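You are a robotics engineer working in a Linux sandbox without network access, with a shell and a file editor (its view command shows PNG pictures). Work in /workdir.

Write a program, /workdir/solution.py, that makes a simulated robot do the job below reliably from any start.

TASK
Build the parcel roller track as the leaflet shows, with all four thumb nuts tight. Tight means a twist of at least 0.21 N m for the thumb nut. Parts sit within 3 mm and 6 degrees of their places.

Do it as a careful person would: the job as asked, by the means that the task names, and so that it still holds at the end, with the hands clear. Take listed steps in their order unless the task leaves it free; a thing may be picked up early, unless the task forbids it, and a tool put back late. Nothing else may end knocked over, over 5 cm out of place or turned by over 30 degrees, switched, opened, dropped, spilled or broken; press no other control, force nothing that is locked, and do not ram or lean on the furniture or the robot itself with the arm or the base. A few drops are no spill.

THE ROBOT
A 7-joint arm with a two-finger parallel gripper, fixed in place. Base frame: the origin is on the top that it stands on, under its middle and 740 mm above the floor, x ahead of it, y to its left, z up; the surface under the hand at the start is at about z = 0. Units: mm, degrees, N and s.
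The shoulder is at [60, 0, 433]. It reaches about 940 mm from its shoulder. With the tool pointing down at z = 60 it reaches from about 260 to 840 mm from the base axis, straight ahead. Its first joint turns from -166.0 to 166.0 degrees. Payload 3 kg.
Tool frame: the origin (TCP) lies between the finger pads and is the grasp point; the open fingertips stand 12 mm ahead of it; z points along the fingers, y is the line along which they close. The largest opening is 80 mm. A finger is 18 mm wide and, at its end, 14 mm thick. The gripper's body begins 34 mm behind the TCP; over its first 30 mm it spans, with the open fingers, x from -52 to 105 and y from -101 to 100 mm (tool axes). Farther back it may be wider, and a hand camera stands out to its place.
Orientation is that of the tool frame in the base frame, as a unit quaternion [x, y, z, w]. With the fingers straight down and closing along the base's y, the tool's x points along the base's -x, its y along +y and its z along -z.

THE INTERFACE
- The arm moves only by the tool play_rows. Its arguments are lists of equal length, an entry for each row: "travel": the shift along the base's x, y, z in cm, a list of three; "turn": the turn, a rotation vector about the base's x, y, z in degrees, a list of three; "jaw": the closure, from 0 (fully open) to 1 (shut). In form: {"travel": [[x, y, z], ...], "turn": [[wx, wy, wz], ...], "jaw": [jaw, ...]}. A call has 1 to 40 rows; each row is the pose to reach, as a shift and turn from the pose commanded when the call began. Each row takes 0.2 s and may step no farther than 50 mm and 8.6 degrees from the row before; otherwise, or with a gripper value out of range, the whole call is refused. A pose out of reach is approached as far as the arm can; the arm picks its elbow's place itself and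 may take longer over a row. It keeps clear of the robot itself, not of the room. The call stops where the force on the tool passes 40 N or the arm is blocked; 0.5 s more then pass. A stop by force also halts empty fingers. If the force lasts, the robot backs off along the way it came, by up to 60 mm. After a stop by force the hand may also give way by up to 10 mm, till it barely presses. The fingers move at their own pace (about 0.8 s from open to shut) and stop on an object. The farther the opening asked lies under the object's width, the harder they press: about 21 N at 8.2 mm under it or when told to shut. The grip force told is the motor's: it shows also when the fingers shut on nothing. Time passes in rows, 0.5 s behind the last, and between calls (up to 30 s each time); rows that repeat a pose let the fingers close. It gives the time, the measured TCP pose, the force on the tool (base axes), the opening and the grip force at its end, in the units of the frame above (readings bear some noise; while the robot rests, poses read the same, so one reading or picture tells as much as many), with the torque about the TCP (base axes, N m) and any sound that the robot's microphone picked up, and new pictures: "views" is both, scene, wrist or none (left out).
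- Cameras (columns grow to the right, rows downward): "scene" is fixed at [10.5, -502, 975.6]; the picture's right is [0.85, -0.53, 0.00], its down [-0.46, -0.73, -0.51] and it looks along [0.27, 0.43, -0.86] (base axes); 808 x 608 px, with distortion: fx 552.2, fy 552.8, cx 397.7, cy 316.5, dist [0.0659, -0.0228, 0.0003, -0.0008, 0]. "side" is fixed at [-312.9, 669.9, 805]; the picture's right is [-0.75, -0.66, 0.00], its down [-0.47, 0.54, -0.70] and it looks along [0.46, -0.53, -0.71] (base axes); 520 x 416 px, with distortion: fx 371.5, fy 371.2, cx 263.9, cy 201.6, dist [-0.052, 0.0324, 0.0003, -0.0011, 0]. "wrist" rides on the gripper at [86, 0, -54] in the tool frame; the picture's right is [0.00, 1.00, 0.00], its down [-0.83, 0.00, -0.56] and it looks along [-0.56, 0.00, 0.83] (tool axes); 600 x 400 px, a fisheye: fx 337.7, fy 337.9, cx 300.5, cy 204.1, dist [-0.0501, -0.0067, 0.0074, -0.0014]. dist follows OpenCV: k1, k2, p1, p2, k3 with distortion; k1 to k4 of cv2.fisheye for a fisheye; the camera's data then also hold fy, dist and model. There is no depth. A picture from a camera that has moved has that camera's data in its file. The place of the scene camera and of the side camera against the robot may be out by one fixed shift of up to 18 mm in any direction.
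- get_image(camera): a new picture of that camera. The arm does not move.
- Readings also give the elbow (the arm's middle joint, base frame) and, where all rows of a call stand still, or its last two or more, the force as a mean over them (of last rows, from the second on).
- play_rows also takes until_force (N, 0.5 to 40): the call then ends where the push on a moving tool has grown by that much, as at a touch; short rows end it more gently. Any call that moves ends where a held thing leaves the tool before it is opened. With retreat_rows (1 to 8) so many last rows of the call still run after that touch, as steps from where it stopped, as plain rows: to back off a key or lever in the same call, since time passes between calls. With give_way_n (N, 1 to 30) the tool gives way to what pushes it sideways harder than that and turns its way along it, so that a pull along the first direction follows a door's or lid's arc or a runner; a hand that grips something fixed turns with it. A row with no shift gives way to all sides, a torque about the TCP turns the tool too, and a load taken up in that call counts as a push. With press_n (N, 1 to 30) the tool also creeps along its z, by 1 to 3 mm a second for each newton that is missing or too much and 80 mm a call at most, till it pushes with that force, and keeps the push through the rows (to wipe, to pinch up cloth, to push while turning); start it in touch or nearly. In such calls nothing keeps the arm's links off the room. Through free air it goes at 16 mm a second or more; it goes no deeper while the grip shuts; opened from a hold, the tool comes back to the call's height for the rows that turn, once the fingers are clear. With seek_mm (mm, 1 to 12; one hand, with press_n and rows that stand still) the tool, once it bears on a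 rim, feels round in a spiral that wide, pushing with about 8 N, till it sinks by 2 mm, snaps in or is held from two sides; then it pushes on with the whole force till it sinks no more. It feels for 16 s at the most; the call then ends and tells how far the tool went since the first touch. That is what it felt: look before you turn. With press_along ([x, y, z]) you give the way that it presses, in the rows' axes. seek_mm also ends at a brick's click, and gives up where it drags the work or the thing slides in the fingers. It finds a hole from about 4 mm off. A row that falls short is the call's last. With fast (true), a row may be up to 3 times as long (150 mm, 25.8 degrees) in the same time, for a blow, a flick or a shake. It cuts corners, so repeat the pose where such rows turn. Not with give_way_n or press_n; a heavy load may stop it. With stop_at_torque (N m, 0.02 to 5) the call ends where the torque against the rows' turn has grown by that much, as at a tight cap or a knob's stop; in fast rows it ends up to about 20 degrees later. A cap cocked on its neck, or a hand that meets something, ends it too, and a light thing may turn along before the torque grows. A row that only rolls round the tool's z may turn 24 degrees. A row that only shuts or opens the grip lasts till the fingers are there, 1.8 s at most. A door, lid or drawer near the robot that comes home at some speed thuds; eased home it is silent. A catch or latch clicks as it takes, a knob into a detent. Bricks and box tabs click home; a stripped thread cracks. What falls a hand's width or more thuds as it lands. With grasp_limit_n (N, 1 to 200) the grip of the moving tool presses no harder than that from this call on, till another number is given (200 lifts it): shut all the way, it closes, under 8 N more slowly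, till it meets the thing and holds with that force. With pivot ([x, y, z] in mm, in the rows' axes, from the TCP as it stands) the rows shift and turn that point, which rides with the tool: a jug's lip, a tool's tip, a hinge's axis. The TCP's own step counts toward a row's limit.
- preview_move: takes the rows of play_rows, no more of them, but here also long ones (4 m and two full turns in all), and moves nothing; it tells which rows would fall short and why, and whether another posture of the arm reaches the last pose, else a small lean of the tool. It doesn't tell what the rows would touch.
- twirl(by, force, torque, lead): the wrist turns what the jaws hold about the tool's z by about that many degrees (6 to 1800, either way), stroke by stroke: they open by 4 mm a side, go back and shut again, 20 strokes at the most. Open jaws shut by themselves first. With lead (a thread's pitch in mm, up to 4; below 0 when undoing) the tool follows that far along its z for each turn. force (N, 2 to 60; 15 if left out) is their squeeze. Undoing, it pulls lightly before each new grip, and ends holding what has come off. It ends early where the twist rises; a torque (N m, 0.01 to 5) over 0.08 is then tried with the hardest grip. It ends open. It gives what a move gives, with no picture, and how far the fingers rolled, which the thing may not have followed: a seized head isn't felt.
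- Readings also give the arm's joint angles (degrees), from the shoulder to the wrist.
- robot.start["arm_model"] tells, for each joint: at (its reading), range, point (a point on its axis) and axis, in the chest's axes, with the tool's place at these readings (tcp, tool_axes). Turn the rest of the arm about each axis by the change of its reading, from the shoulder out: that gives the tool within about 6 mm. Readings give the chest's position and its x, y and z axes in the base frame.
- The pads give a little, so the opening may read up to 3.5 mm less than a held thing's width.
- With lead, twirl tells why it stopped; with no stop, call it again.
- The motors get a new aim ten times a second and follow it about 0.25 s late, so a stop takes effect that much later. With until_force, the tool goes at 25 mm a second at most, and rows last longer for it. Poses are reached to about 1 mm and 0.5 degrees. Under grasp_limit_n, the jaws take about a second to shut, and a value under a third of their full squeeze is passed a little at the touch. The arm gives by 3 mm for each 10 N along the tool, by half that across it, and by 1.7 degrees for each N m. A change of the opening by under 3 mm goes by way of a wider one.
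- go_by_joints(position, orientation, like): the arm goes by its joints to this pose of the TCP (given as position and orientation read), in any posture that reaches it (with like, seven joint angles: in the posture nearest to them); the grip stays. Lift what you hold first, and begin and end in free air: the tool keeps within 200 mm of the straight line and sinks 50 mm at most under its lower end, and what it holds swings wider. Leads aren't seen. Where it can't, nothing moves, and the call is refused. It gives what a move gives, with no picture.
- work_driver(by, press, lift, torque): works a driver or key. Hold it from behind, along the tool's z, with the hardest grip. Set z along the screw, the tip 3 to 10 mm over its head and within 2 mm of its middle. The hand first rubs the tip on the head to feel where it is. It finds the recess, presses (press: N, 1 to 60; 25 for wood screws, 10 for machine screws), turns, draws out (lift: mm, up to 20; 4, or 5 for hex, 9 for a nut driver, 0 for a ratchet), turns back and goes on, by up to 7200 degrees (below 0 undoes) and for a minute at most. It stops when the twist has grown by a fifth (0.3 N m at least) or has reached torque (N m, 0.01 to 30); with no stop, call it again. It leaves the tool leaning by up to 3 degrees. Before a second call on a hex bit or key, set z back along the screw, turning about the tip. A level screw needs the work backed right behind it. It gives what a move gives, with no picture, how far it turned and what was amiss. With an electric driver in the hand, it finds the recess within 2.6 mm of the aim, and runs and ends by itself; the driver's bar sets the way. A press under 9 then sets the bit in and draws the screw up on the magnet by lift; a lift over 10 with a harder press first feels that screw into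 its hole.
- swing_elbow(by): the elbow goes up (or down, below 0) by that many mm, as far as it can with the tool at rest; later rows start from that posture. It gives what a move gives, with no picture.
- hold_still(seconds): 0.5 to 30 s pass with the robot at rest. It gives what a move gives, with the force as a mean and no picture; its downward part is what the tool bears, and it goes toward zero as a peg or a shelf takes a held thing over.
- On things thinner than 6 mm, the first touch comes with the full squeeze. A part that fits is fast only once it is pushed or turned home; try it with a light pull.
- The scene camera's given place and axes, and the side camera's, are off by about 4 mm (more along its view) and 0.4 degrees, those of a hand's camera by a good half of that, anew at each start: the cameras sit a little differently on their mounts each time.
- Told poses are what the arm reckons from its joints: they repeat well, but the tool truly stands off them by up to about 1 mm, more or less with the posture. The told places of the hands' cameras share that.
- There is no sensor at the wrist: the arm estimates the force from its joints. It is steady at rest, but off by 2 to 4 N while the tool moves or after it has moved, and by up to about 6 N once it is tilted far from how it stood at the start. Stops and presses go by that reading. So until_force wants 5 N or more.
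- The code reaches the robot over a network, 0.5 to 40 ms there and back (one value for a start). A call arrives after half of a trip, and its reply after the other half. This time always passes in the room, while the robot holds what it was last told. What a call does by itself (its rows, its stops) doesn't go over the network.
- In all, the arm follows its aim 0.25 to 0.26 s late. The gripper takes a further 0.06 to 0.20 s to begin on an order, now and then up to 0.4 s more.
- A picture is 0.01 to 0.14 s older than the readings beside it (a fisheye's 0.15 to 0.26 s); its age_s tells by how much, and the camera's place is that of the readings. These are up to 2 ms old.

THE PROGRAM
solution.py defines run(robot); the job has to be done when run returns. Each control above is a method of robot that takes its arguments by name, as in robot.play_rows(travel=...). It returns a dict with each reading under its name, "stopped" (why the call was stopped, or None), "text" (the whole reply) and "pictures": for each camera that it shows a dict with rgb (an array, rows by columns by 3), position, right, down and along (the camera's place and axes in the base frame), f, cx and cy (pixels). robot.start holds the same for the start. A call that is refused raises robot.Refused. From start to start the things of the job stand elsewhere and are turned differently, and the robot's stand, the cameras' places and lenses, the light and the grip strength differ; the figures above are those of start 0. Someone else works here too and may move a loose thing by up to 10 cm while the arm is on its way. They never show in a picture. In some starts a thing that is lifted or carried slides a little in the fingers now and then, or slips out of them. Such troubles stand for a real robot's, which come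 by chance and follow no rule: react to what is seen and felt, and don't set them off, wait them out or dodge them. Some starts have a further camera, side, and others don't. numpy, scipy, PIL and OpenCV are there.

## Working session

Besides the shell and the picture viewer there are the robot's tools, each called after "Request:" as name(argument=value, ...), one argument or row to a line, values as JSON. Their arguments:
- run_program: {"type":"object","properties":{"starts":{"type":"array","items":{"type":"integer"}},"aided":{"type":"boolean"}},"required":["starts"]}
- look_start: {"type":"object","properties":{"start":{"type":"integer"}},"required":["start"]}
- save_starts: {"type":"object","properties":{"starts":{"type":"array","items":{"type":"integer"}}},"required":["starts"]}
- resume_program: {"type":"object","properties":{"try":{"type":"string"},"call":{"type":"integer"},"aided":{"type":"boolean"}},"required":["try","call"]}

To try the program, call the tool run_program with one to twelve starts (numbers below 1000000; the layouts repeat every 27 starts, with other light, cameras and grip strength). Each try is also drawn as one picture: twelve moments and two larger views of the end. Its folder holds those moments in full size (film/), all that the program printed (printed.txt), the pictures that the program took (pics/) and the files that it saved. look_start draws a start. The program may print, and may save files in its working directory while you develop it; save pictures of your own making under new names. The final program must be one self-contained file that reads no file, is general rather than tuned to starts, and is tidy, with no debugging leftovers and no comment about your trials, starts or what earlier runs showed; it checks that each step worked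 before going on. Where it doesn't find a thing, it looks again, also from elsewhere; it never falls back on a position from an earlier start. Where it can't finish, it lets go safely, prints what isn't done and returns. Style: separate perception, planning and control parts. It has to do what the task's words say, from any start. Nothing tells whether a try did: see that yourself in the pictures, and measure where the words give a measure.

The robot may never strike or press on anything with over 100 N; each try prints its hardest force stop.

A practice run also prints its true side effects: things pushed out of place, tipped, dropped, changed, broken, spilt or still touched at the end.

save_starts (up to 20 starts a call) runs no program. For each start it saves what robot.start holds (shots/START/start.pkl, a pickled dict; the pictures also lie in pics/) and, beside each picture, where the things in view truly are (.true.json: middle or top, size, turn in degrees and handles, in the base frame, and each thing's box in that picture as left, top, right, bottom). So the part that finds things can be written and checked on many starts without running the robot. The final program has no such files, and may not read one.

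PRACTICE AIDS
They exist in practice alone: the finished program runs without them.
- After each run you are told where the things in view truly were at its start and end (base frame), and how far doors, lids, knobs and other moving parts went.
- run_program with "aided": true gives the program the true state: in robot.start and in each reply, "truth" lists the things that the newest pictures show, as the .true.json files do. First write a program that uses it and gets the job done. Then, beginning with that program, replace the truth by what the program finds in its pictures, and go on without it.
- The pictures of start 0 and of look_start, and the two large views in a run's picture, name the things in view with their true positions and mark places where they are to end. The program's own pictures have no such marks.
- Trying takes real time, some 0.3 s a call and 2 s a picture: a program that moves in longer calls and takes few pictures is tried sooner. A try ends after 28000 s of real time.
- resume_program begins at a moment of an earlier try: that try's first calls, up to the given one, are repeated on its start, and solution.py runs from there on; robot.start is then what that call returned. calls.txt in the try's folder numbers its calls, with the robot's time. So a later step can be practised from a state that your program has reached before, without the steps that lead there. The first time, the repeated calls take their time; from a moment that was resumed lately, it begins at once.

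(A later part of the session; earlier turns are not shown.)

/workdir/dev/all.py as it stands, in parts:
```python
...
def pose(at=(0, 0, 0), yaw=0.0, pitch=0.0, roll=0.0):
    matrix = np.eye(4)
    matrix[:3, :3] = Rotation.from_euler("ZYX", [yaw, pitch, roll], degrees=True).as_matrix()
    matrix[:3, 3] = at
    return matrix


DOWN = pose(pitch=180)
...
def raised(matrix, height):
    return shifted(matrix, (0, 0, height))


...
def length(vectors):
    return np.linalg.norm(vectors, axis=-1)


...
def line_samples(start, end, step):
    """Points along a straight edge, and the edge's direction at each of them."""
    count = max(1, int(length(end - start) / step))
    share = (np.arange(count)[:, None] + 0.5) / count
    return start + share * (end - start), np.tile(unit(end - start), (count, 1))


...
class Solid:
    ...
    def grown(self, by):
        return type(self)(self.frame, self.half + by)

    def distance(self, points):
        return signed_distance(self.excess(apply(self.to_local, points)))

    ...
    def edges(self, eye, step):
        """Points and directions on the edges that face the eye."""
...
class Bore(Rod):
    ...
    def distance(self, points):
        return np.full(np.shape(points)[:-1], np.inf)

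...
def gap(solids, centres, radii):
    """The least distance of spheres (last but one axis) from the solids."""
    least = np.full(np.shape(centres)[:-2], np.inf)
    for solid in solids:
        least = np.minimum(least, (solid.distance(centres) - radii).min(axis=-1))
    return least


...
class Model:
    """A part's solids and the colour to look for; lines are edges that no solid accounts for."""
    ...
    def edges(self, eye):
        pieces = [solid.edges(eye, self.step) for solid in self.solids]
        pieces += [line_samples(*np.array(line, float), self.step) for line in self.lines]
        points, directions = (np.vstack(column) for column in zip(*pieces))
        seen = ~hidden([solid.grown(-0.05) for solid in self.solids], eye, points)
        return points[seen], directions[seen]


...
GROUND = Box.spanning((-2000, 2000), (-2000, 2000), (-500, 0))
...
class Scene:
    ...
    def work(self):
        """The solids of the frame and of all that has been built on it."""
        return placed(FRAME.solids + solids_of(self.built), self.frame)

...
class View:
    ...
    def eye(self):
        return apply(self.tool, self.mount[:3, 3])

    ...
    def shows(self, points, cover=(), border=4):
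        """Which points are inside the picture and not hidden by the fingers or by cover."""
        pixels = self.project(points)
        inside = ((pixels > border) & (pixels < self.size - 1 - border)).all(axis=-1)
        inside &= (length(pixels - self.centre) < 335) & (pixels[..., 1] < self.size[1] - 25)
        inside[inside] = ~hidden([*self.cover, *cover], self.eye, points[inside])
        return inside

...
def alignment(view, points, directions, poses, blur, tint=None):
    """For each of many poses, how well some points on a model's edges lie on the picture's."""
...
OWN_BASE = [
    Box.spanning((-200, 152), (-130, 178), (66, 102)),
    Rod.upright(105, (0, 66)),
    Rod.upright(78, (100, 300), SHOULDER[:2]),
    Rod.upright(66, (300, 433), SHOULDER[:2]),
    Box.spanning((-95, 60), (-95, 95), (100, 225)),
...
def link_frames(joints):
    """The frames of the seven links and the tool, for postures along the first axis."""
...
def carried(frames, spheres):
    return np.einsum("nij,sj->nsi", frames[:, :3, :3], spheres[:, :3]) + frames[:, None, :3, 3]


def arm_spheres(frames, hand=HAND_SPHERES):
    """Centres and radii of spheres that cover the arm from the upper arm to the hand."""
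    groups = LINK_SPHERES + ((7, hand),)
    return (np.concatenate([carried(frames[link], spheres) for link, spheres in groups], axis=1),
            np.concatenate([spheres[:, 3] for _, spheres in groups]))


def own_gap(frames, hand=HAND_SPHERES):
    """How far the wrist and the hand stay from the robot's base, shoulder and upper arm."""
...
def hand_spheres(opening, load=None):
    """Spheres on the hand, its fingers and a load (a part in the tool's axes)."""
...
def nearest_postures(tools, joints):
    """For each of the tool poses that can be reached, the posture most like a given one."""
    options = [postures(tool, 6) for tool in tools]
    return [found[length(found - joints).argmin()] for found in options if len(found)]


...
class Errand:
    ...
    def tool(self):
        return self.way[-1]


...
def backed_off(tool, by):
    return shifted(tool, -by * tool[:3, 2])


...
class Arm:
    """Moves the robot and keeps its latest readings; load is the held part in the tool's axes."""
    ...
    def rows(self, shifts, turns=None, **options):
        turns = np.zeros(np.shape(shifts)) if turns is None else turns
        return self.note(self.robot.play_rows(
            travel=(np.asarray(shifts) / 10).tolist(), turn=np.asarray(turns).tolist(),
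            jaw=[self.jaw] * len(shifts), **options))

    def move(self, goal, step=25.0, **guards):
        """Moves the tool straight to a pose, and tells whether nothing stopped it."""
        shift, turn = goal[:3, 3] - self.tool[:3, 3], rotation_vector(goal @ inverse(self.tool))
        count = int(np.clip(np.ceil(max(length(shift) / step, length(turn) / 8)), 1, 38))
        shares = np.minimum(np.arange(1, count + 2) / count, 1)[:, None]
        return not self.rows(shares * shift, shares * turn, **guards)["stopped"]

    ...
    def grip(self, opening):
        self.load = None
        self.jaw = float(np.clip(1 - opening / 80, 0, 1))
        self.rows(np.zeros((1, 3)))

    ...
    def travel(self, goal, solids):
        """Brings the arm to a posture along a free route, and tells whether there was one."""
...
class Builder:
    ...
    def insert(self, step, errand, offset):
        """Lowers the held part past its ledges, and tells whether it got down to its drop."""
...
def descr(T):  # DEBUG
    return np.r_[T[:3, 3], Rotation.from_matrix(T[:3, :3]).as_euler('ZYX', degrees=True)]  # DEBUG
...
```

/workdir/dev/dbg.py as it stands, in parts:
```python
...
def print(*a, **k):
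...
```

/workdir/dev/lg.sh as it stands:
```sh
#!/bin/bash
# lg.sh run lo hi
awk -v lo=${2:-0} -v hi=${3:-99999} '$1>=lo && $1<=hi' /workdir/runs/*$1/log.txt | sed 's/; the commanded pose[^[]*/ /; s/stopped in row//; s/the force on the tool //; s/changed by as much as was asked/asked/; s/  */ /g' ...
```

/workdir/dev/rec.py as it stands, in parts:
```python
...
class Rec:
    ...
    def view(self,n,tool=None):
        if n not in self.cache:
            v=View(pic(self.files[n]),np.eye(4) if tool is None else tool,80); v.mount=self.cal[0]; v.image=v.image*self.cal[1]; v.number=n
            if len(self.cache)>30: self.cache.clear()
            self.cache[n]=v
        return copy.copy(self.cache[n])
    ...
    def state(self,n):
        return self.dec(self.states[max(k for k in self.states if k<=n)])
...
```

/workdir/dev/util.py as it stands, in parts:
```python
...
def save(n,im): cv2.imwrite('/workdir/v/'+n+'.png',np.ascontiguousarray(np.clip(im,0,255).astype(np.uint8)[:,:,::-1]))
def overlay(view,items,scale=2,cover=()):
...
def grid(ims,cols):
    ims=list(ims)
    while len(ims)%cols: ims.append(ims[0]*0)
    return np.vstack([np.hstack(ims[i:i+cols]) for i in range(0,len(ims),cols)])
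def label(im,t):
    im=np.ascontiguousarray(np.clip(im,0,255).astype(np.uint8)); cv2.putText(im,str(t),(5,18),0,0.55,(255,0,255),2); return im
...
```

View /workdir/v/a.png

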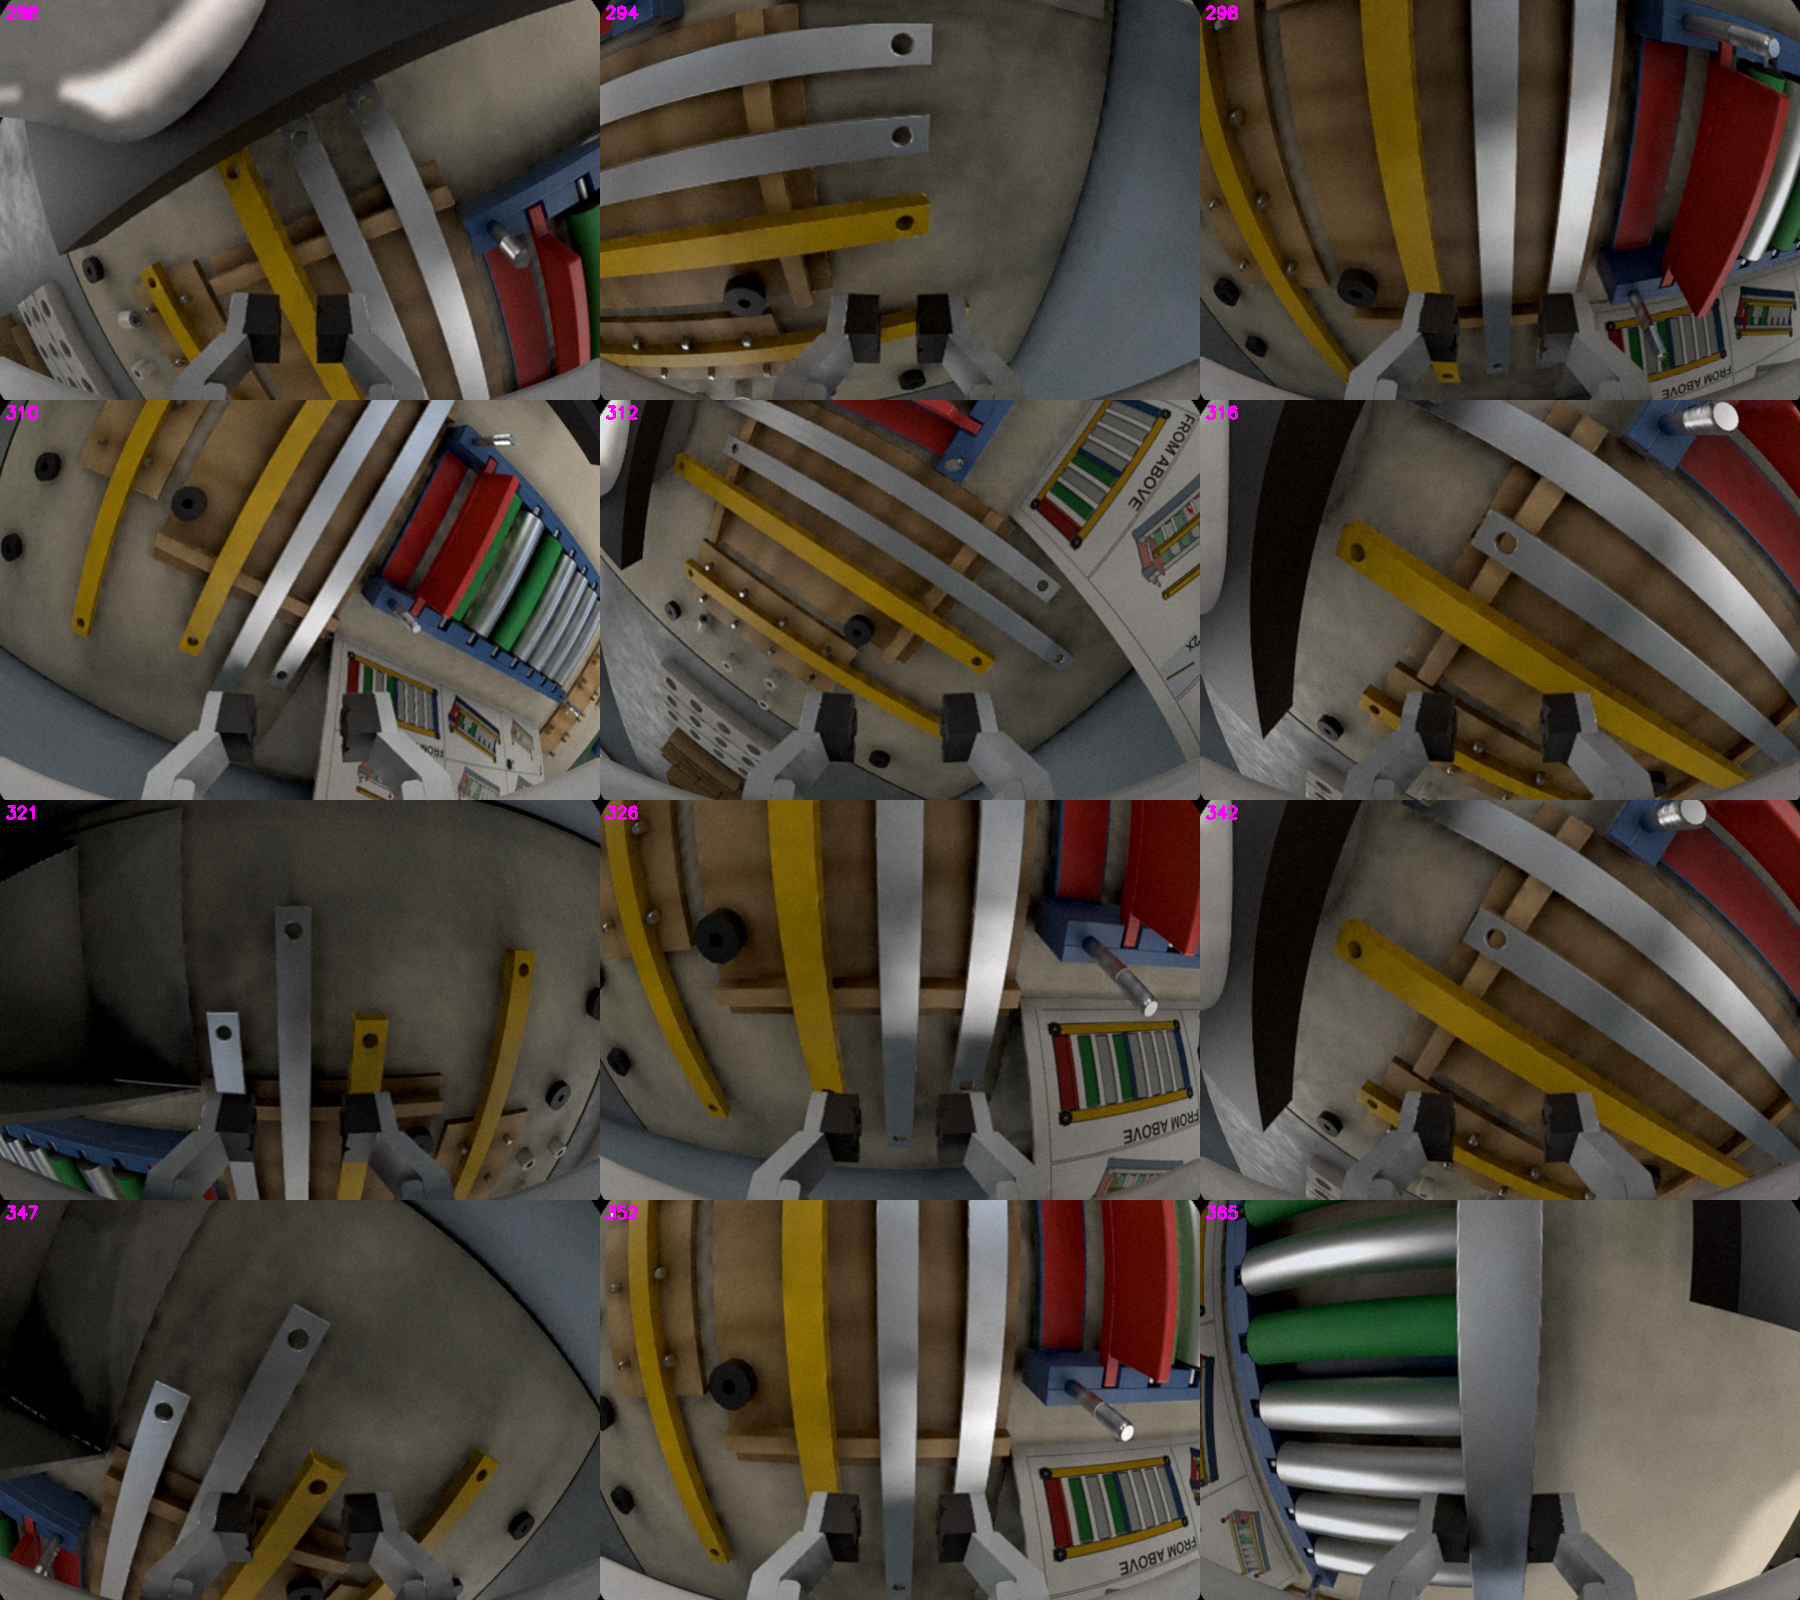

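```bash
cd /workdir/dev; ./lg.sh 043_start98 205 520 150 | grep -v "refused" | head -150
```

```text
 205 366 held [ 4.6 0.1 0.7 -0. 0.5 0. ] 0.51
 205 366 frame 1.0 0.63
 208 372 held [-0. -0. 0.3 -0. -0.2 0. ] 0.5
 208 372 ends [-0.1 0.7]
 214 382 frame 0.7 0.6
 214 382 seat [-0.4 -0.2 0.7 0.1 0.4 0. ] 0.59
 214 382 steel roller [-14. 0. 34.]
 217 396 see [ 40.8 277.5 15.6 32.6 0.1 0. ] [ 0.2 1.1 -3.5] 0.68 0.68 0
 217 396 pick 15 [-0. 4. 0.] 0 36 [ 79. 23. -3. 156. -103. -1. -34.]
 220 405 see [ 40.7 277.7 15.2 32.6 0. 0. ] [-0.2 0.2 -0.3] 0.56 0.51 0
 223 408 miss [ 0.2 -0. 50.8]
 225 410 miss [ 0.4 -0.2 50.6]
 227 412 miss [-0.3 0.1 51. ]
 230 415 Setback: something was in the way of the fingers at the steel roller.
 232 417 steel roller [-14. 0. 34.]
 235 424 see [541.2 508.7 20.2 9.7 4.1 -0. ] [ 0.9 -0.4 1. ] 0.65 0.65 0
 235 424 pick 15 [-0. 7.5 12. ] 14 36 [ 52. 55. -3. 84. -17. 44. 52.]
 240 433 see [540.5 508.8 19.4 9.5 3.9 -0. ] [-0.7 0.2 -0.8] 0.55 0.55 0
 243 439 miss [-0. -0.7 -0. ]
 244 440 gap 29.2
 246 442 place 8 17.5 [ 48. 10. -4. 164. 32. 17. -168.]
 252 453 held [ 0.5 -0. -1.5 -0. 0. -0. ] 0.52
 252 453 frame 1.2 0.61
 257 460 held [ 0. -0. -0.1 -0. 0.1 0. ] 0.51
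 257 460 ends [-1.2 -1.1]
 262 467 frame 1.8 0.6
 265 473 gauge [-0.4 0.5 0.1] 0.49
 265 473 seat [-0.4 -0.5 -0.8 -0.1 -0.2 0. ] 0.55
 265 473 steel roller [70. 0. 34.]
 267 483 see [ 38.4 277.2 16.2 32.8 -0.8 0. ] [-2.2 -0.5 1. ] 0.62 0.62 0
 267 483 pick 13 [-0. 4. 0.] 6 36 [116. 21. -6. 165. 45. -0. 32.]
 270 491 see [ 39.5 277.6 15.7 32.3 0.2 0. ] [ 1. 0.4 -0.5] 0.62 0.57 0
 273 495 miss [ 0.3 0. 42.4]
 275 497 miss [-0.2 0. 42.6]
 277 499 miss [ 0.1 0.1 42.5]
 280 502 Setback: something was in the way of the fingers at the steel roller.
 282 504 steel roller [70. 0. 34.]
 285 511 see [ 40.4 277.6 15.7 32.6 0.2 0. ] [ 0.9 -0. -0.1] 0.66 0.66 0
 285 511 pick 14 [-22. 4. 0.] 6 36 [ 107. 20. -6. 165. 27. 0. -138.]
 288 516 see [ 40.2 277.8 15.3 32.5 -0.1 0. ] [-0.2 0.2 -0.4] 0.56 0.52 0
 291 519 miss [-0.4 0.5 41.7]
 293 521 miss [-0.4 0. 41.6]
 295 523 miss [ 0.2 -0.4 41.4]
 298 526 Setback: something was in the way of the fingers at the steel roller.
 300 528 steel roller [70. 0. 34.]
 303 540 see [ 40.6 277.3 15.5 32.5 0. 0. ] [ 0.4 -0.5 0.2] 0.68 0.68 0
 303 540 pick 16 [-43. 4. 0.] 6 36 [ 107. 21. -9. 163. 31. 2. -144.]
 308 551 see [ 40.5 277.5 15.2 32.8 0. 0. ] [-0.1 0.2 -0.3] 0.5 0.46 0
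 311 555 miss [-0.6 -0.1 28.7]
 313 557 miss [-0.3 -0.2 32. ]
 315 560 miss [ 0.6 0.3 18.7]
 318 563 Setback: something was in the way of the fingers at the steel roller.
 320 565 steel roller [70. 0. 34.]
 323 578 see [ 40.4 277.3 15.7 32.5 -0.2 0. ] [-0.1 -0.1 0.4] 0.68 0.68 0
 323 578 pick 17 [-22. 7.5 0. ] 12 36 [ 94. 18. -0. 164. -34. 10. 96.]
 326 585 see [ 40. 277.5 15.2 32.2 -0.5 0. ] [-0.4 0.2 -0.4] 0.58 0.56 0
 329 589 miss [ 0.4 -0.5 35.1]
 331 591 miss [ 0.1 -0.4 34.1]
 333 593 miss [ 0.1 0.8 34.9]
 336 596 Setback: something was in the way of the fingers at the steel roller.
 338 599 steel roller [70. 0. 34.]
 340 613 see [ 40.1 277.2 15.3 32.2 -0.6 0. ] [ 0.1 -0.3 0. ] 0.64 0.64 0
 340 613 pick 22 [-43. 7.5 0. ] 18 36 [ 99. 18. 3. 162. -25. 18. 94.]
 343 623 see [ 40. 277.3 14.9 32.3 -0.2 0. ] [-0.1 0.2 -0.4] 0.59 0.6 0
 346 626 miss [ 0.1 -0.2 33.1]
 348 628 miss [ 0.1 -0.3 32.1]
 350 630 miss [-0.8 0.3 33.1]
 353 633 Setback: something was in the way of the fingers at the steel roller.
 355 636 steel roller [70. 0. 34.]
 357 667 see [ 40. 277.3 15.8 32.2 0.1 0. ] [ 0. -0. 1.] 0.6 0.6 0
 357 667 pick 29 [ 0. 11. 0.] 30 32 [104. 23. -3. 150. -16. 37. -96.]
 361 685 see [ 40.4 277.9 14.5 32.5 -0.1 0. ] [ 0.3 0.6 -1.4] 0.54 0.62 0
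 364 691 stop: 12: asked [ 35.8 284.9 26.2]
 364 691 miss [0.1 0.1 2.6]
 365 692 gap 29.0
 367 694 place 2 17.5 [ 51. 13. 0. 161. -1. 6. 50.]
 372 702 held [ 0.4 0. 0.7 -0. 0.5 -0. ] 0.51
 372 702 frame 0.8 0.6
 377 710 held [-0. 0. 0.3 0. -0.2 -0. ] 0.54
 377 710 ends [0.4 0. ]
 382 716 frame 0.1 0.59
 382 716 seat [ 0.8 -0.2 1.2 -0.2 -1.1 0. ] 0.64
 382 716 end stop [147. 0. 55.]
 385 722 see [ 286. 640.6 31. -179.8 -0. 0. ] [ 0.2 1.5 -0.4] 0.45 0.45 0
 385 722 pick 1 [-0. 19. 0.] 0 17 [ 71. 47. -0. 94. 1. 38. -110.]
 388 727 see [ 285.8 640. 32.1 -179.9 0. 0. ] [-0.2 -0.5 1. ] 0.51 0.63 0
 391 733 miss [-0.1 0.1 -0.5]
 392 734 gap 7.5
 394 736 place 1 2 [ 57. 15. 2. 151. -2. 14. -122.]
 398 741 held [ 0.7 0. 0.6 -0. 0. -0.1] 0.53
 398 741 frame 1.8 0.58
 401 750 wiggled to -5.1
 403 752 held [-0.5 -0. 0.2 -0.1 0.4 0. ] 0.6
 403 752 ends [ 0.6 -0.3]
 408 758 frame 1.9 0.59
 411 764 gauge [ 0.2 -0.4 -0.1] 0.53
 411 764 seat [ 0.2 0.1 -0.6 -0.2 0.5 -0.7] 0.59
 411 764 keeper bar [ 0. -78. 42.]
 422 784 see [319. -46.3 22.9 0.1 0.3 0. ] [2. 1.5 1.6] 0.63 0.64 0
 422 784 pick 6 [-0. 4. 0.] 0 25 [ 5. 21. 3. 159. 105. -1. -96.]
 427 794 see [318.8 -46.7 22.3 -0.1 1. -0. ] [-0.2 -0.4 -0.7] 0.57 0.58 0
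 431 800 miss [-0.5 -0.5 0.3]
 432 802 gap 18.2
 434 804 stop: 5: passed its limit at 40 N (the readings are from after the stop); the c [356.4 -52.3 56.1]
 436 808 Setback: the keeper bar does not come free.
 443 819 search [(array([355.1, -51.3, 17.7, 0.1, -0.2, -0. ]), 0.53)]
 443 819 keeper bar [ 0. -78. 42.]
 453 841 see [321. -84.4 20.9 -0.1 -0.3 0. ] [ 0.5 -0.7 -0.5] 0.71 0.74 0
 453 841 pick 8 [-0. 4. 0.] 0 25 [ -0. 22. 1. 158. 103. -0. -102.]
 458 851 see [320.3 -84.7 20.8 0.1 0.2 0. ] [-0.6 -0.3 -0. ] 0.68 0.74 0
 461 856 stop: 11: asked [320.8 -84.6 34.6]
 461 856 miss [ 0.4 -0.1 9.8]
 463 858 stop: 4: asked [320.6 -82.7 34.5]
 463 858 miss [ 0.3 -0. 9.7]
 465 861 stop: 4: asked [320.7 -86.1 34.3]
 465 861 miss [ 0.3 -0.6 9.5]
 468 864 Setback: something was in the way of the fingers at the keeper bar.
 470 866 ## in build
 470 866 Traceback (most recent call last):
 470 866 ## robot 866 s, real 1183 s, cpu 173 s
```

```bash
cd /workdir/dev; cat > t82.py <<'E'
from rec import *
r=Rec('043_start98')
ims=[label(r.view(n,r.tools[n][0]).image,n) for n in (217,220,270,288,308,326,361,422,427,443,453,458)]
save('a',grid(ims,3))
for n in (220,270,288,308,326,343,361):
    print(n,descr(r.tools[n][0]).round(1), r.tools[n][1])
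sc,todo,slack,load,j=r.state(411)
print('frame',descr(sc.frame),'leaflet',descr(sc.room.leaflet),'table',descr(sc.room.table))
for p in sc.loose: print('  ',p.model.name,descr(p.where).round(1))
sc=r.state(355)[0]
print(len(sc.failed))
for t in sc.failed: print(descr(t).round(1))
E
OMP_NUM_THREADS=1 python3 t82.py
```

```text
220 [ 40.9 277.8  99.5  32.4   0.3 180. ] 36.0
270 [  34.3  281.8   99.7 -147.2    0.7 -173.9] 36.2
288 [ 55.6 294.6  99.3  32.5   0.3 174.2] 36.2
308 [ 73.5 305.5  99.3  32.3   0.1 174. ] 36.2
326 [  14.6  276.7  101.7 -147.6    0.2 -168. ] 36.2
343 [  -7.1  269.7   99.2 -147.7    0.6 -162.1] 36.2
361 [ 21.8 306.8  98.   32.3   0.2 149.9] 32.2
frame [285.29 213.53   0.    91.89  -0.     0.  ] leaflet [436.01 194.62   6.94  -0.1    0.99   0.  ] table [244.49 194.4   -0.    -0.18   0.     0.  ]
   guide rail [ 317.9 -168.2   26.5   -0.1    0.6    0. ]
   guide rail [ 317.9 -126.4   26.5    0.     0.5    0. ]
   keeper bar [317.  -47.8  21.3   0.4   0.4   0. ]
   keeper bar [318.4 -84.7  21.3   0.    0.2   0. ]
   thumb nut [ 337.6 -321.8    7.8   -0.2    0.     0. ]
   thumb nut [ 593.1 -250.9    7.3   -0.2    0.     0. ]
   thumb nut [  29.9 -142.7    9.9   -0.2    0.     0. ]
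   thumb nut [ 134.1 -332.     9.2   -0.2   -0.     0. ]
   spacer [ 244.1 -234.9   19.7   -0.2    0.     0. ]
   spacer [ 243.4 -351.5   10.3   -0.2    0.    -0. ]
   spacer [ 105.  -279.3   11.8   -0.2   -0.    -0. ]
   spacer [ 589.5 -175.3   10.    -0.2   -0.     0. ]
5
[  39.2  278.    19.7 -147.7   -0.2 -174. ]
[ 58.5 290.   19.3  32.5  -0.1 174. ]
[ 76.4 301.1  19.2  32.8   0.  174. ]
[  20.5  267.    22.4 -147.8    0.5 -168. ]
[   2.4  256.3   21.8 -147.7    0.2 -162. ]
```

View /workdir/v/a.png

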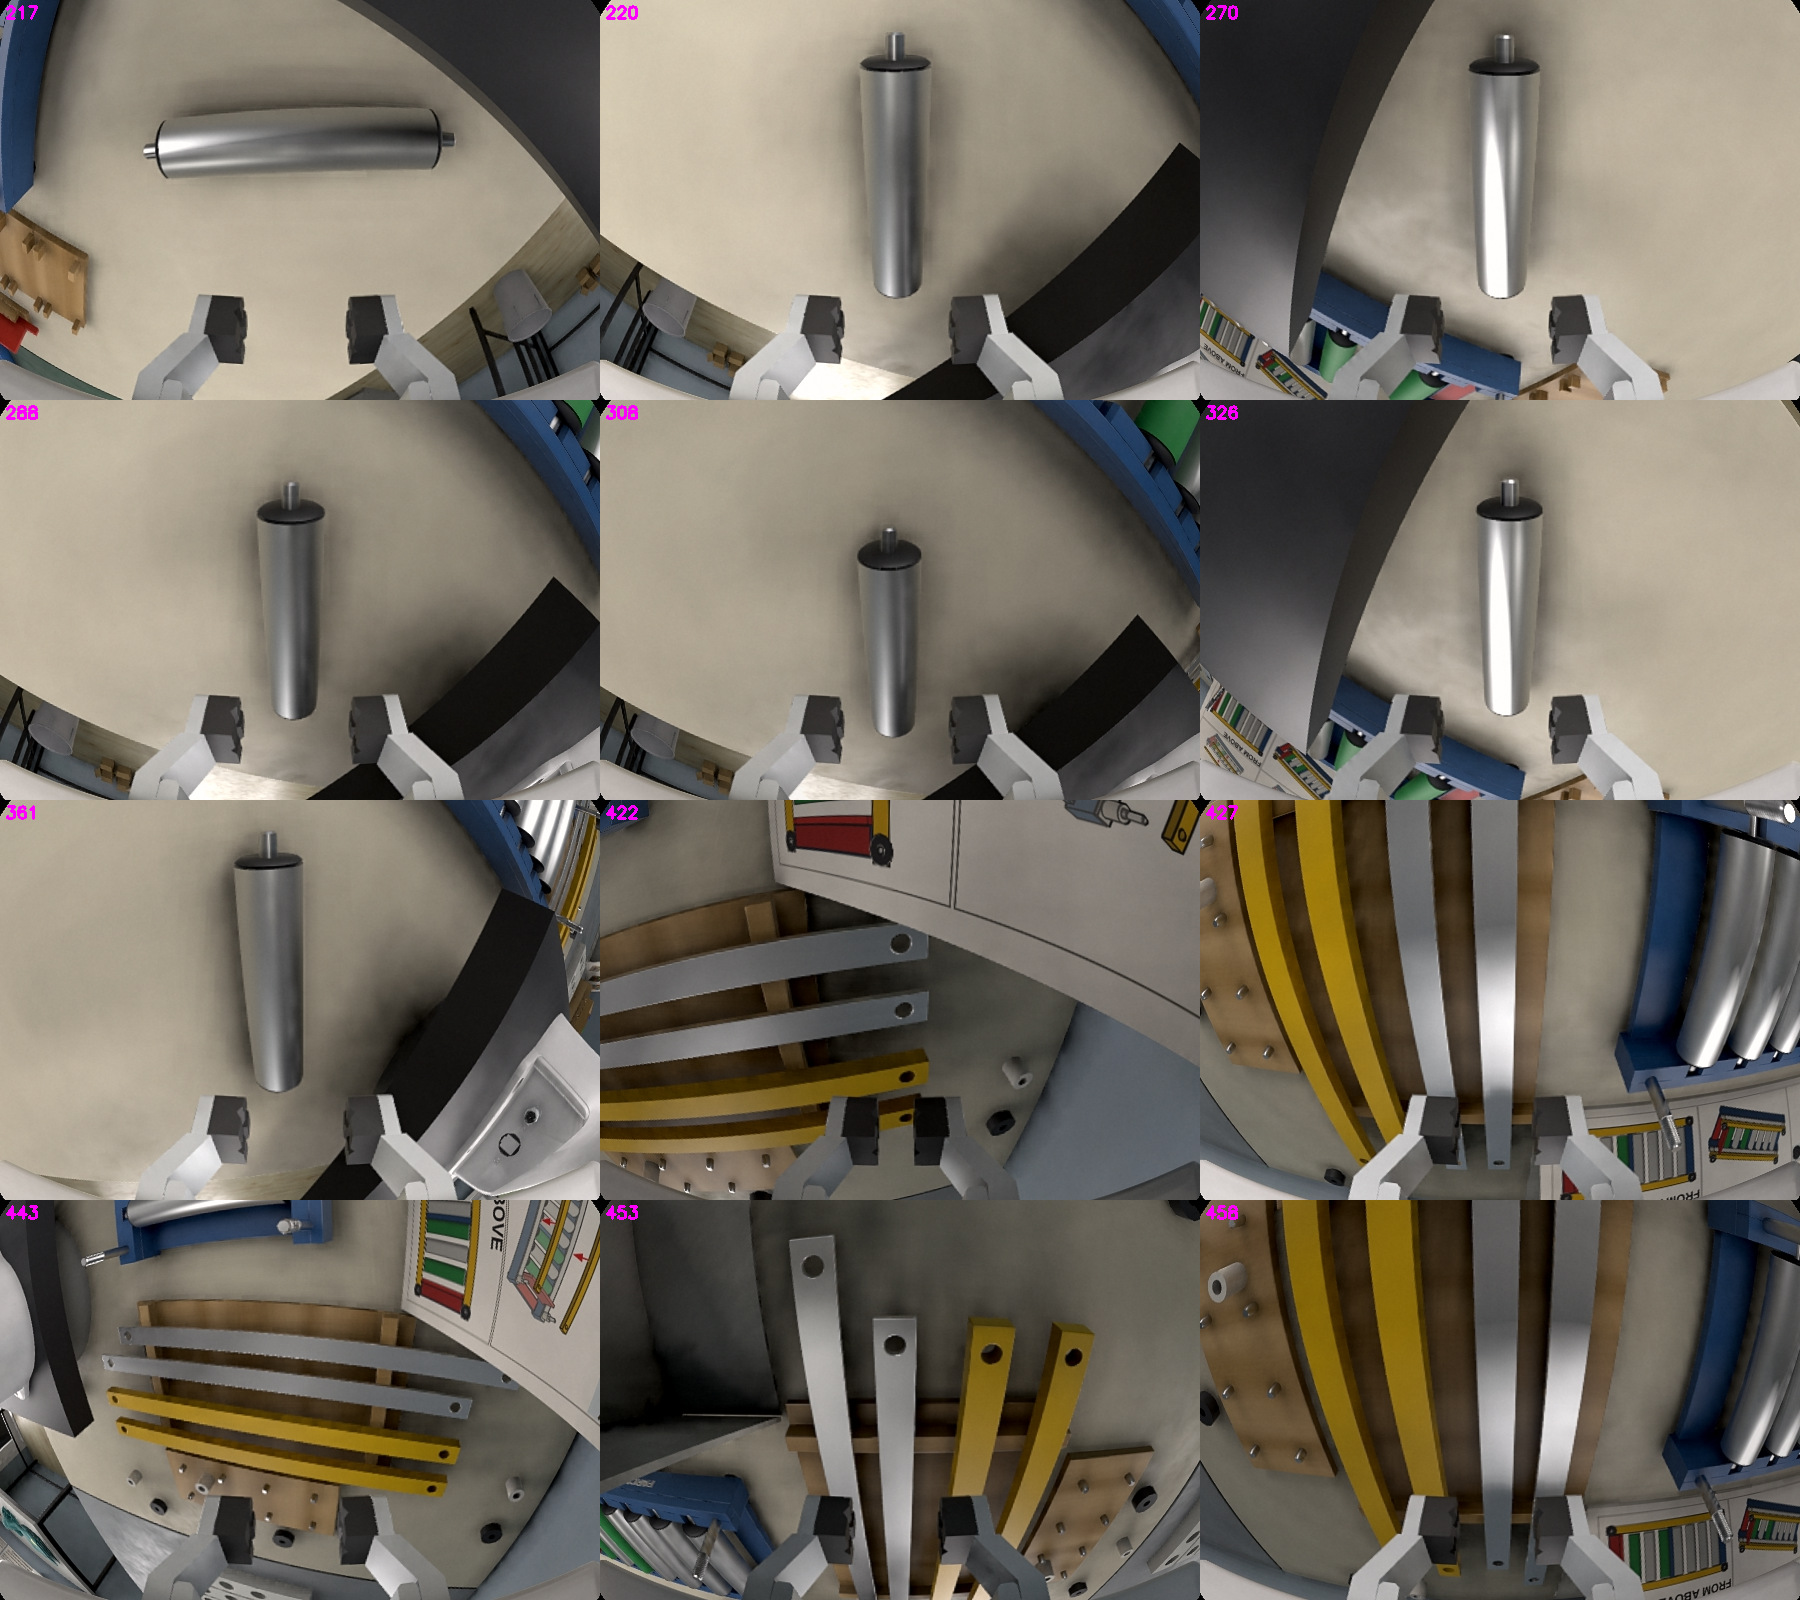

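```bash
cd /workdir/dev; cat > t83.py <<'E'
from rec import *
r=Rec('043_start98')
sc=r.state(355)[0]
H=hand_spheres(36)
goals=[pose((40.7,277.7,19.2),32.6,0,180)]+sc.failed
js=[[79,23,-3,156,-103,-1,-34],[116,21,-6,165,45,0,32],[107,20,-6,165,27,0,-138],[107,21,-9,163,31,2,-144],[94,18,0,164,-34,10,96],[99,18,3,162,-25,18,94]]
for g,m,j in zip(goals,(50.8,42.4,41.7,28.7,35,33),js):
    for b in (m,0):
        t=backed_off(g,b); q=nearest_postures([t],np.array(j))[0]; f=link_frames(q); c,rad=arm_spheres(f,H)
        d=np.array([s.distance(c[0])-rad for s in OWN_BASE])[:,11:]; k=np.unravel_index(d.argmin(),d.shape)
        print(b,q.round(),own_gap(f,H).round(1),k,c[0][11+k[1]].round(),rad[11+k[1]], 'hand', d[:,8:].min(1).round())
for run,n,t in (('043_start104',283,pose((379.5,15.8,48.7))@DOWN),('043_start98',411,pose((356.4,-52.3,56.1))@DOWN)):
    sc=Rec(run).state(n)[0]
    for y in (0,180):
        tt=t@pose(yaw=y); print(run,gap(sc.work(),carried(tt[None],H),H[:,3]),gap(sc.room.furniture,carried(tt[None],H),H[:,3]))
E
OMP_NUM_THREADS=1 python3 t83.py; sed -n 220,232p /workdir/runs/043_start98/calls.txt; cat exp16.py | head -40
```

```text
50.8 [  69.   31.    7.  151. -116.    4.  -22.] [15.1] (np.int64(0), np.int64(16)) [ 85. 209. 123.] 22.0 hand [ 15. 111. 107. 183.  91. 142.]
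0 [  63.   42.   13.  145. -126.   11.  -14.] [5.7] (np.int64(0), np.int64(21)) [ 82. 214.  97.] 30.0 hand [  6.  98. 107. 222.  91. 142.]
42.4 [ 99.  30.   7. 162.  41.  -8.  32.] [22.9] (np.int64(0), np.int64(8)) [ 78. 218. 123.] 22.0 hand [ 23. 116. 117. 191. 101.  90.]
0 [ 93.  41.  10. 158.  35. -15.  36.] [13.2] (np.int64(0), np.int64(17)) [ 75. 221. 105.] 30.0 hand [ 13. 102. 114. 219.  97.  91.]
41.7 [  98.   30.    1.  162.   24.   -7. -137.] [33.1] (np.int64(0), np.int64(16)) [ 97. 229. 122.] 22.0 hand [ 33. 132. 131. 201. 115. 165.]
0 [  94.   40.    3.  158.   21.  -14. -136.] [25.] (np.int64(0), np.int64(21)) [ 95. 233. 105.] 30.0 hand [ 25. 120. 128. 229. 112. 165.]
28.7 [  95.   33.    2.  159.   28.   -8. -144.] [40.1] (np.int64(0), np.int64(16)) [116. 240. 109.] 22.0 hand [ 40. 145. 144. 220. 130. 186.]
0 [  92.   40.    4.  156.   25.  -12. -143.] [36.4] (np.int64(0), np.int64(21)) [113. 244. 105.] 30.0 hand [ 36. 138. 142. 238. 128. 186.]
35 [105.  30. -10. 160. -37.   1. 100.] [21.1] (np.int64(0), np.int64(8)) [ 53. 214. 125.] 22.0 hand [ 21. 108. 114. 189.  97.  70.]
0 [109.  38. -13. 158. -31.  -6.  97.] [8.2] (np.int64(0), np.int64(8)) [ 57. 208.  91.] 22.0 hand [  8.  92. 108. 210.  91.  71.]
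33 [104.  29.  -4. 158. -28.  10.  97.] [21.8] (np.int64(0), np.int64(8)) [ 30. 213. 129.] 22.0 hand [ 22. 104. 115. 189.  96.  55.]
0 [109.  37.  -8. 157. -27.   4.  97.] [4.] (np.int64(0), np.int64(8)) [ 35. 204.  98.] 22.0 hand [  4.  85. 106. 206.  87.  54.]
043_start104 [-9.96] [66.66]
043_start104 [-9.96] [47.41]
043_start98 [2.41] [73.85]
043_start98 [2.41] [33.68]
220 405.1 s play_rows
221 406.4 s play_rows
222 407.5 s play_rows
223 408.4 s play_rows
224 409.3 s play_rows
225 410.2 s play_rows
226 411.1 s play_rows
227 412.0 s play_rows
228 412.8 s play_rows
229 413.7 s play_rows
230 414.8 s play_rows
231 416.0 s play_rows
232 417.3 s play_rows
def run(robot):
    a,sc=setup(robot); sc.frame=pose((314.4,135.0,0),-90.08); steps=leaflet_steps(); sc.built=[Part(s.kind,s.seat) for s in steps[:16]]; sc.loose=parts0()[-3:]
    a.grip(50); a.move(raised(a.tool,70))
    st=steps[18]; m=st.kind; print(apply(sc.frame,st.seat[:3,3])); held=pick(a,sc,sc.loose[0],st)
    e=plan_place(sc,st,held); a.travel(e.joints,sc.airspace(),Part(m,held)); print('  place',round(e.cost,1),e.joints.round(),e.drop)
    held=sight(a,sc,m,held,'hover'); at=lambda h: raised(sc.frame@e.seat,h)@inverse(held)
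    a.move(at(st.entry+2)); show(a,'entry')
    a.rows(np.zeros((2,3)),press_n=6,seek_mm=4); show(a,'seek'); a.look(); print(a.reply['text'])
    for k in range(4):
        r=a.note(robot.twirl(by=1800,lead=1.25,torque=0.33,force=25)); show(a,'twirl'); print(r['stopped'],a.joints, {k:v for k,v in r.items() if k in('fingers rolled','strokes')}); a.jaw=.5; a.look()
        if r['stopped']: break
```

```bash
cd /workdir/dev; cat build.py; cat > exp19.py <<'E'
def run(robot):
    arm = Arm(robot)
    arm.grip(36)
    air = [GROUND.grown(58)]
    for j, goal in (([79,23,-3,156,-103,-1,-34], pose((40.7,277.7,19.2),32.6,0,180)), ([107,21,-9,163,31,2,-144], pose((76.4,301.1,19.2),32.8,0,174))):
        hover = raised(backed_off(goal, 55), 25)
        q = nearest_postures([hover], np.array(j))[0]
        print(arm.travel(q, air), arm.joints.round())
        sh = goal[:3,3] - arm.tool[:3,3]
        s = np.linspace(0, 1, 9)[1:, None]
        r = robot.preview_move(travel=(s*sh/10).tolist(), turn=(s*sh*0).tolist(), jaw=[arm.jaw]*8)
        print(r["text"][:900]); print([k for k in r])
        r = arm.rows(s[:6]*sh)
        print(r["text"][:700])
        arm.move(hover)
E
python3 build.py exp19.py; python3 - <<'E'
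import sys; sys.path.insert(0,'/workdir/dev')
from rec import *
r=Rec('043_start98')
ims=[]
for n in (217,220,270,361):
    v=r.view(n,r.tools[n][0]); ims.append(overlay(v,[(Model('b',OWN_BASE[:2],None,3.0),np.eye(4))],1))
save('a',grid(ims,2))
E
```

```text
import sys,glob
src=''.join(open(f).read() for f in sorted(glob.glob('/workdir/dev/src/*.py')))
args=[a for a in sys.argv[1:] if a!='final']
if 'final' in sys.argv: src=''.join(l for l in src.splitlines(True) if '# DEBUG' not in l)
for f in args: src+='\n\n'+open('/workdir/dev/'+f).read()
open('/workdir/solution.py','w').write(src.rstrip('\n')+'\n')
```

View /workdir/v/a.png

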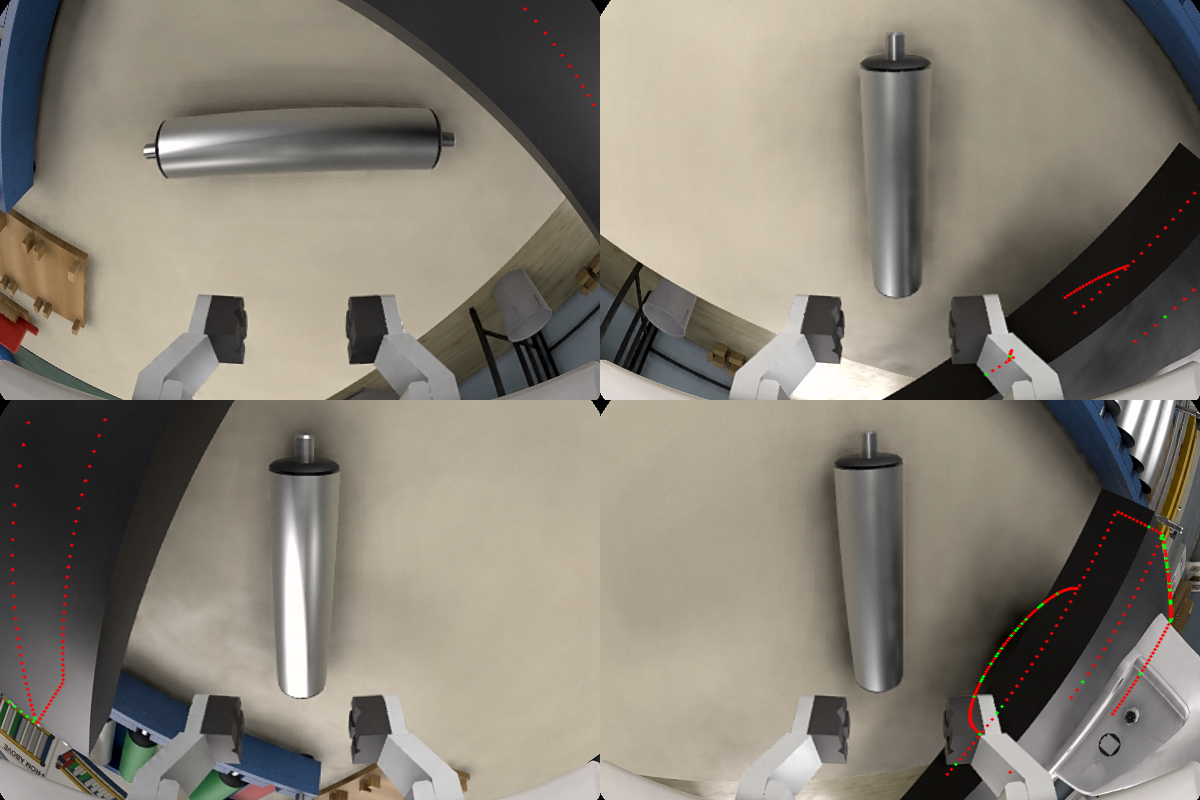

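Request:
run_program(
  starts=[98],
  aided=true,
)

```text
start 98: the program ran to its end; ended at 16 s after 12 calls; force stops 0; side effects: none; picture: runs/044_start98/film.png
truly, at the start (base frame, mm): track frame middle [285.0, 214.0, 45.0], turned 92.0 degrees; steel roller middle [67.0, 543.0, 15.0], turned 69.0 degrees; steel roller middle [39.0, 277.0, 15.0], turned -58.0 degrees; steel roller middle [260.0, 500.0, 23.0], turned 0.0 degrees; steel roller middle [540.0, 510.0, 19.0], turned 99.0 degrees; brake roller middle [410.0, 500.0, 23.0], turned 0.0 degrees; steel roller middle [360.0, 500.0, 23.0], turned 0.0 degrees; brake roller middle [483.0, 657.0, 15.0], turned 104.0 degrees; end stop middle [285.0, 640.0, 33.0], turned -90.0 degrees; keeper bar middle [318.0, -47.0, 20.0], turned 0.0 degrees; guide rail middle [320.0, -126.0, 24.0], turned 0.0 degrees; keeper bar middle [320.0, -84.0, 20.0], turned 0.0 degrees; guide rail middle [320.0, -168.0, 24.0], turned 0.0 degrees; spacer middle [245.0, -351.0, 10.0], turned 91.0 degrees; spacer middle [591.0, -175.0, 10.0], turned 98.0 degrees; spacer middle [106.0, -280.0, 10.0], turned 82.0 degrees
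truly, at the end (base frame, mm): track frame middle [285.0, 214.0, 45.0], turned 92.0 degrees; steel roller middle [67.0, 543.0, 15.0], turned 69.0 degrees; steel roller middle [39.0, 277.0, 15.0], turned -58.0 degrees; steel roller middle [260.0, 500.0, 23.0], turned 0.0 degrees; steel roller middle [540.0, 510.0, 19.0], turned 99.0 degrees; brake roller middle [410.0, 500.0, 23.0], turned 0.0 degrees; steel roller middle [360.0, 500.0, 23.0], turned 0.0 degrees; brake roller middle [483.0, 657.0, 15.0], turned 104.0 degrees; end stop middle [285.0, 640.0, 33.0], turned -90.0 degrees; keeper bar middle [318.0, -47.0, 20.0], turned 0.0 degrees; guide rail middle [320.0, -126.0, 24.0], turned 0.0 degrees; keeper bar middle [320.0, -84.0, 20.0], turned 0.0 degrees; guide rail middle [320.0, -168.0, 24.0], turned 0.0 degrees; spacer middle [245.0, -351.0, 10.0], turned 91.0 degrees; spacer middle [591.0, -175.0, 10.0], turned 98.0 degrees; spacer middle [106.0, -280.0, 10.0], turned 82.0 degrees
True [  74.   24.    2.  156. -104.    1.  -33.]
would fall short: row 4, 5, 6, 7, 8 (row 4: the arm would meet the robot's body; short by 11.0 mm and 0.0 degrees; no clear posture reaches the last pose from here; it does with the tool turned by [-29.0, 6.0, 0.0] degrees about the base axes)
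['stopped', 'text', 'would fall short', 'truth', 'pictures']
time_s: 6.3
position: [40.7, 277.5, 70.3]
orientation: [0.96, 0.28, 0.001, -0.002]
ft_force: [0.0, 2.3, 0.7]
ft_torque: [-0.2, -0.09, 0.01]
finger_gap: 36.5
gripper_force: 0.0
joint angles: [67.5, 30.8, 8.6, 151.4, -116.3, 4.9, -21.3]
elbow: [137.2, 218.9, 663.1]
out of reach, approached as far as the arm can: row 4 (row 4: the arm would meet the robot's body; short by 11.0 mm and 0.0 degrees)
joints allow a turn about the tool's z of: [160.0, -250.0]
chest position: [-0.1, 0.0, 432.9]
chest axes: [[1.0, 0.0, 0.0], [0.0, 1.0, 0.0], [0.0, 0.0, 1.0]]
True [ 105.   21.   -8.  164.   24.    1. -140.]
would fall short: row 6, 7, 8 (row 6: the arm would meet the robot's body; short by 11.0 mm and 0.0 degrees; no clear posture reaches the last pose from here; it does with the tool turned by [-3.0, -15.0, 1.0] degrees about the base axes)
['stopped', 'text', 'would fall short', 'truth', 'pictures']
time_s: 14.4
position: [75.1, 303.1, 50.1]
orientation: [0.958, 0.283, 0.015, 0.05]
ft_force: [-0.9, 1.2, -0.8]
ft_torque: [-0.15, -0.34, 0.06]
finger_gap: 36.5
gripper_force: 0.1
joint angles: [95.1, 32.6, 0.3, 159.7, 22.6, -7.6, -139.8]
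elbow: [38.1, 239.0, 655.1]
out of reach, approached as far as the arm can: row 6 (row 6: the arm would meet the robot's body; short by 11.0 mm and 0.0 degrees)
joints allow a turn about the tool's z of: [0.0, -110.0]
chest position: [-0.1, 0.0, 432.9]
chest axes: [[1.0, 0.0, 0.0], [0.0, 1.0, 0.0], [0.0, 0.0, 1.0]]
```

```bash
cd /workdir/dev; cat > t84.py <<'E'
from rec import *
r=Rec('043_start98')
vs=[r.view(n,r.tools[n][0]) for n in sorted(r.tools)]
# scan lines parallel to x at (y,z), parallel to y at (x,z)
def score(p0,p1):
    P,D=line_samples(np.array(p0,float),np.array(p1,float),6); s=0;c=0
    for v in vs:
        if length(v.eye-P.mean(0))>420: continue
        ok=v.shows(P)
        if ok.sum()<5: continue
        s+=alignment(v,P[ok],D[ok],np.eye(4)[None],1.0)[0]; c+=ok.sum()
    return s/max(c,1)
for v in vs:
    e=v.edges(1.0); v.edges=(lambda e: lambda *a: e)(e)
zs=np.arange(56,116,2)
for name,f,rng in (('+y',lambda u,z:((-20,u,z),(140,u,z)),np.arange(160,230,2)),('-y',lambda u,z:((-20,u,z),(140,u,z)),np.arange(-180,-100,2)),('+x',lambda u,z:((u,-110,z),(u,160,z)),np.arange(130,180,2))):
    S=np.array([[score(*f(u,z)) for u in rng] for z in zs])
    pk=np.argwhere(S==ndimage.maximum_filter(S,7)); pk=sorted(map(tuple,pk),key=lambda p:-S[p])[:4]
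    print(name,[(int(rng[p[1]]),int(zs[p[0]]),round(float(S[p]),2)) for p in pk])
E
OMP_NUM_THREADS=1 python3 t84.py
```

```text
+y [(216, 68, 0.59), (216, 102, 0.48), (218, 86, 0.21), (194, 92, 0.2)]
-y [(-130, 102, 0.57), (-142, 90, 0.54), (-124, 60, 0.46), (-130, 68, 0.44)]
+x [(148, 102, 0.71), (148, 68, 0.51), (174, 56, -0.0)]
```

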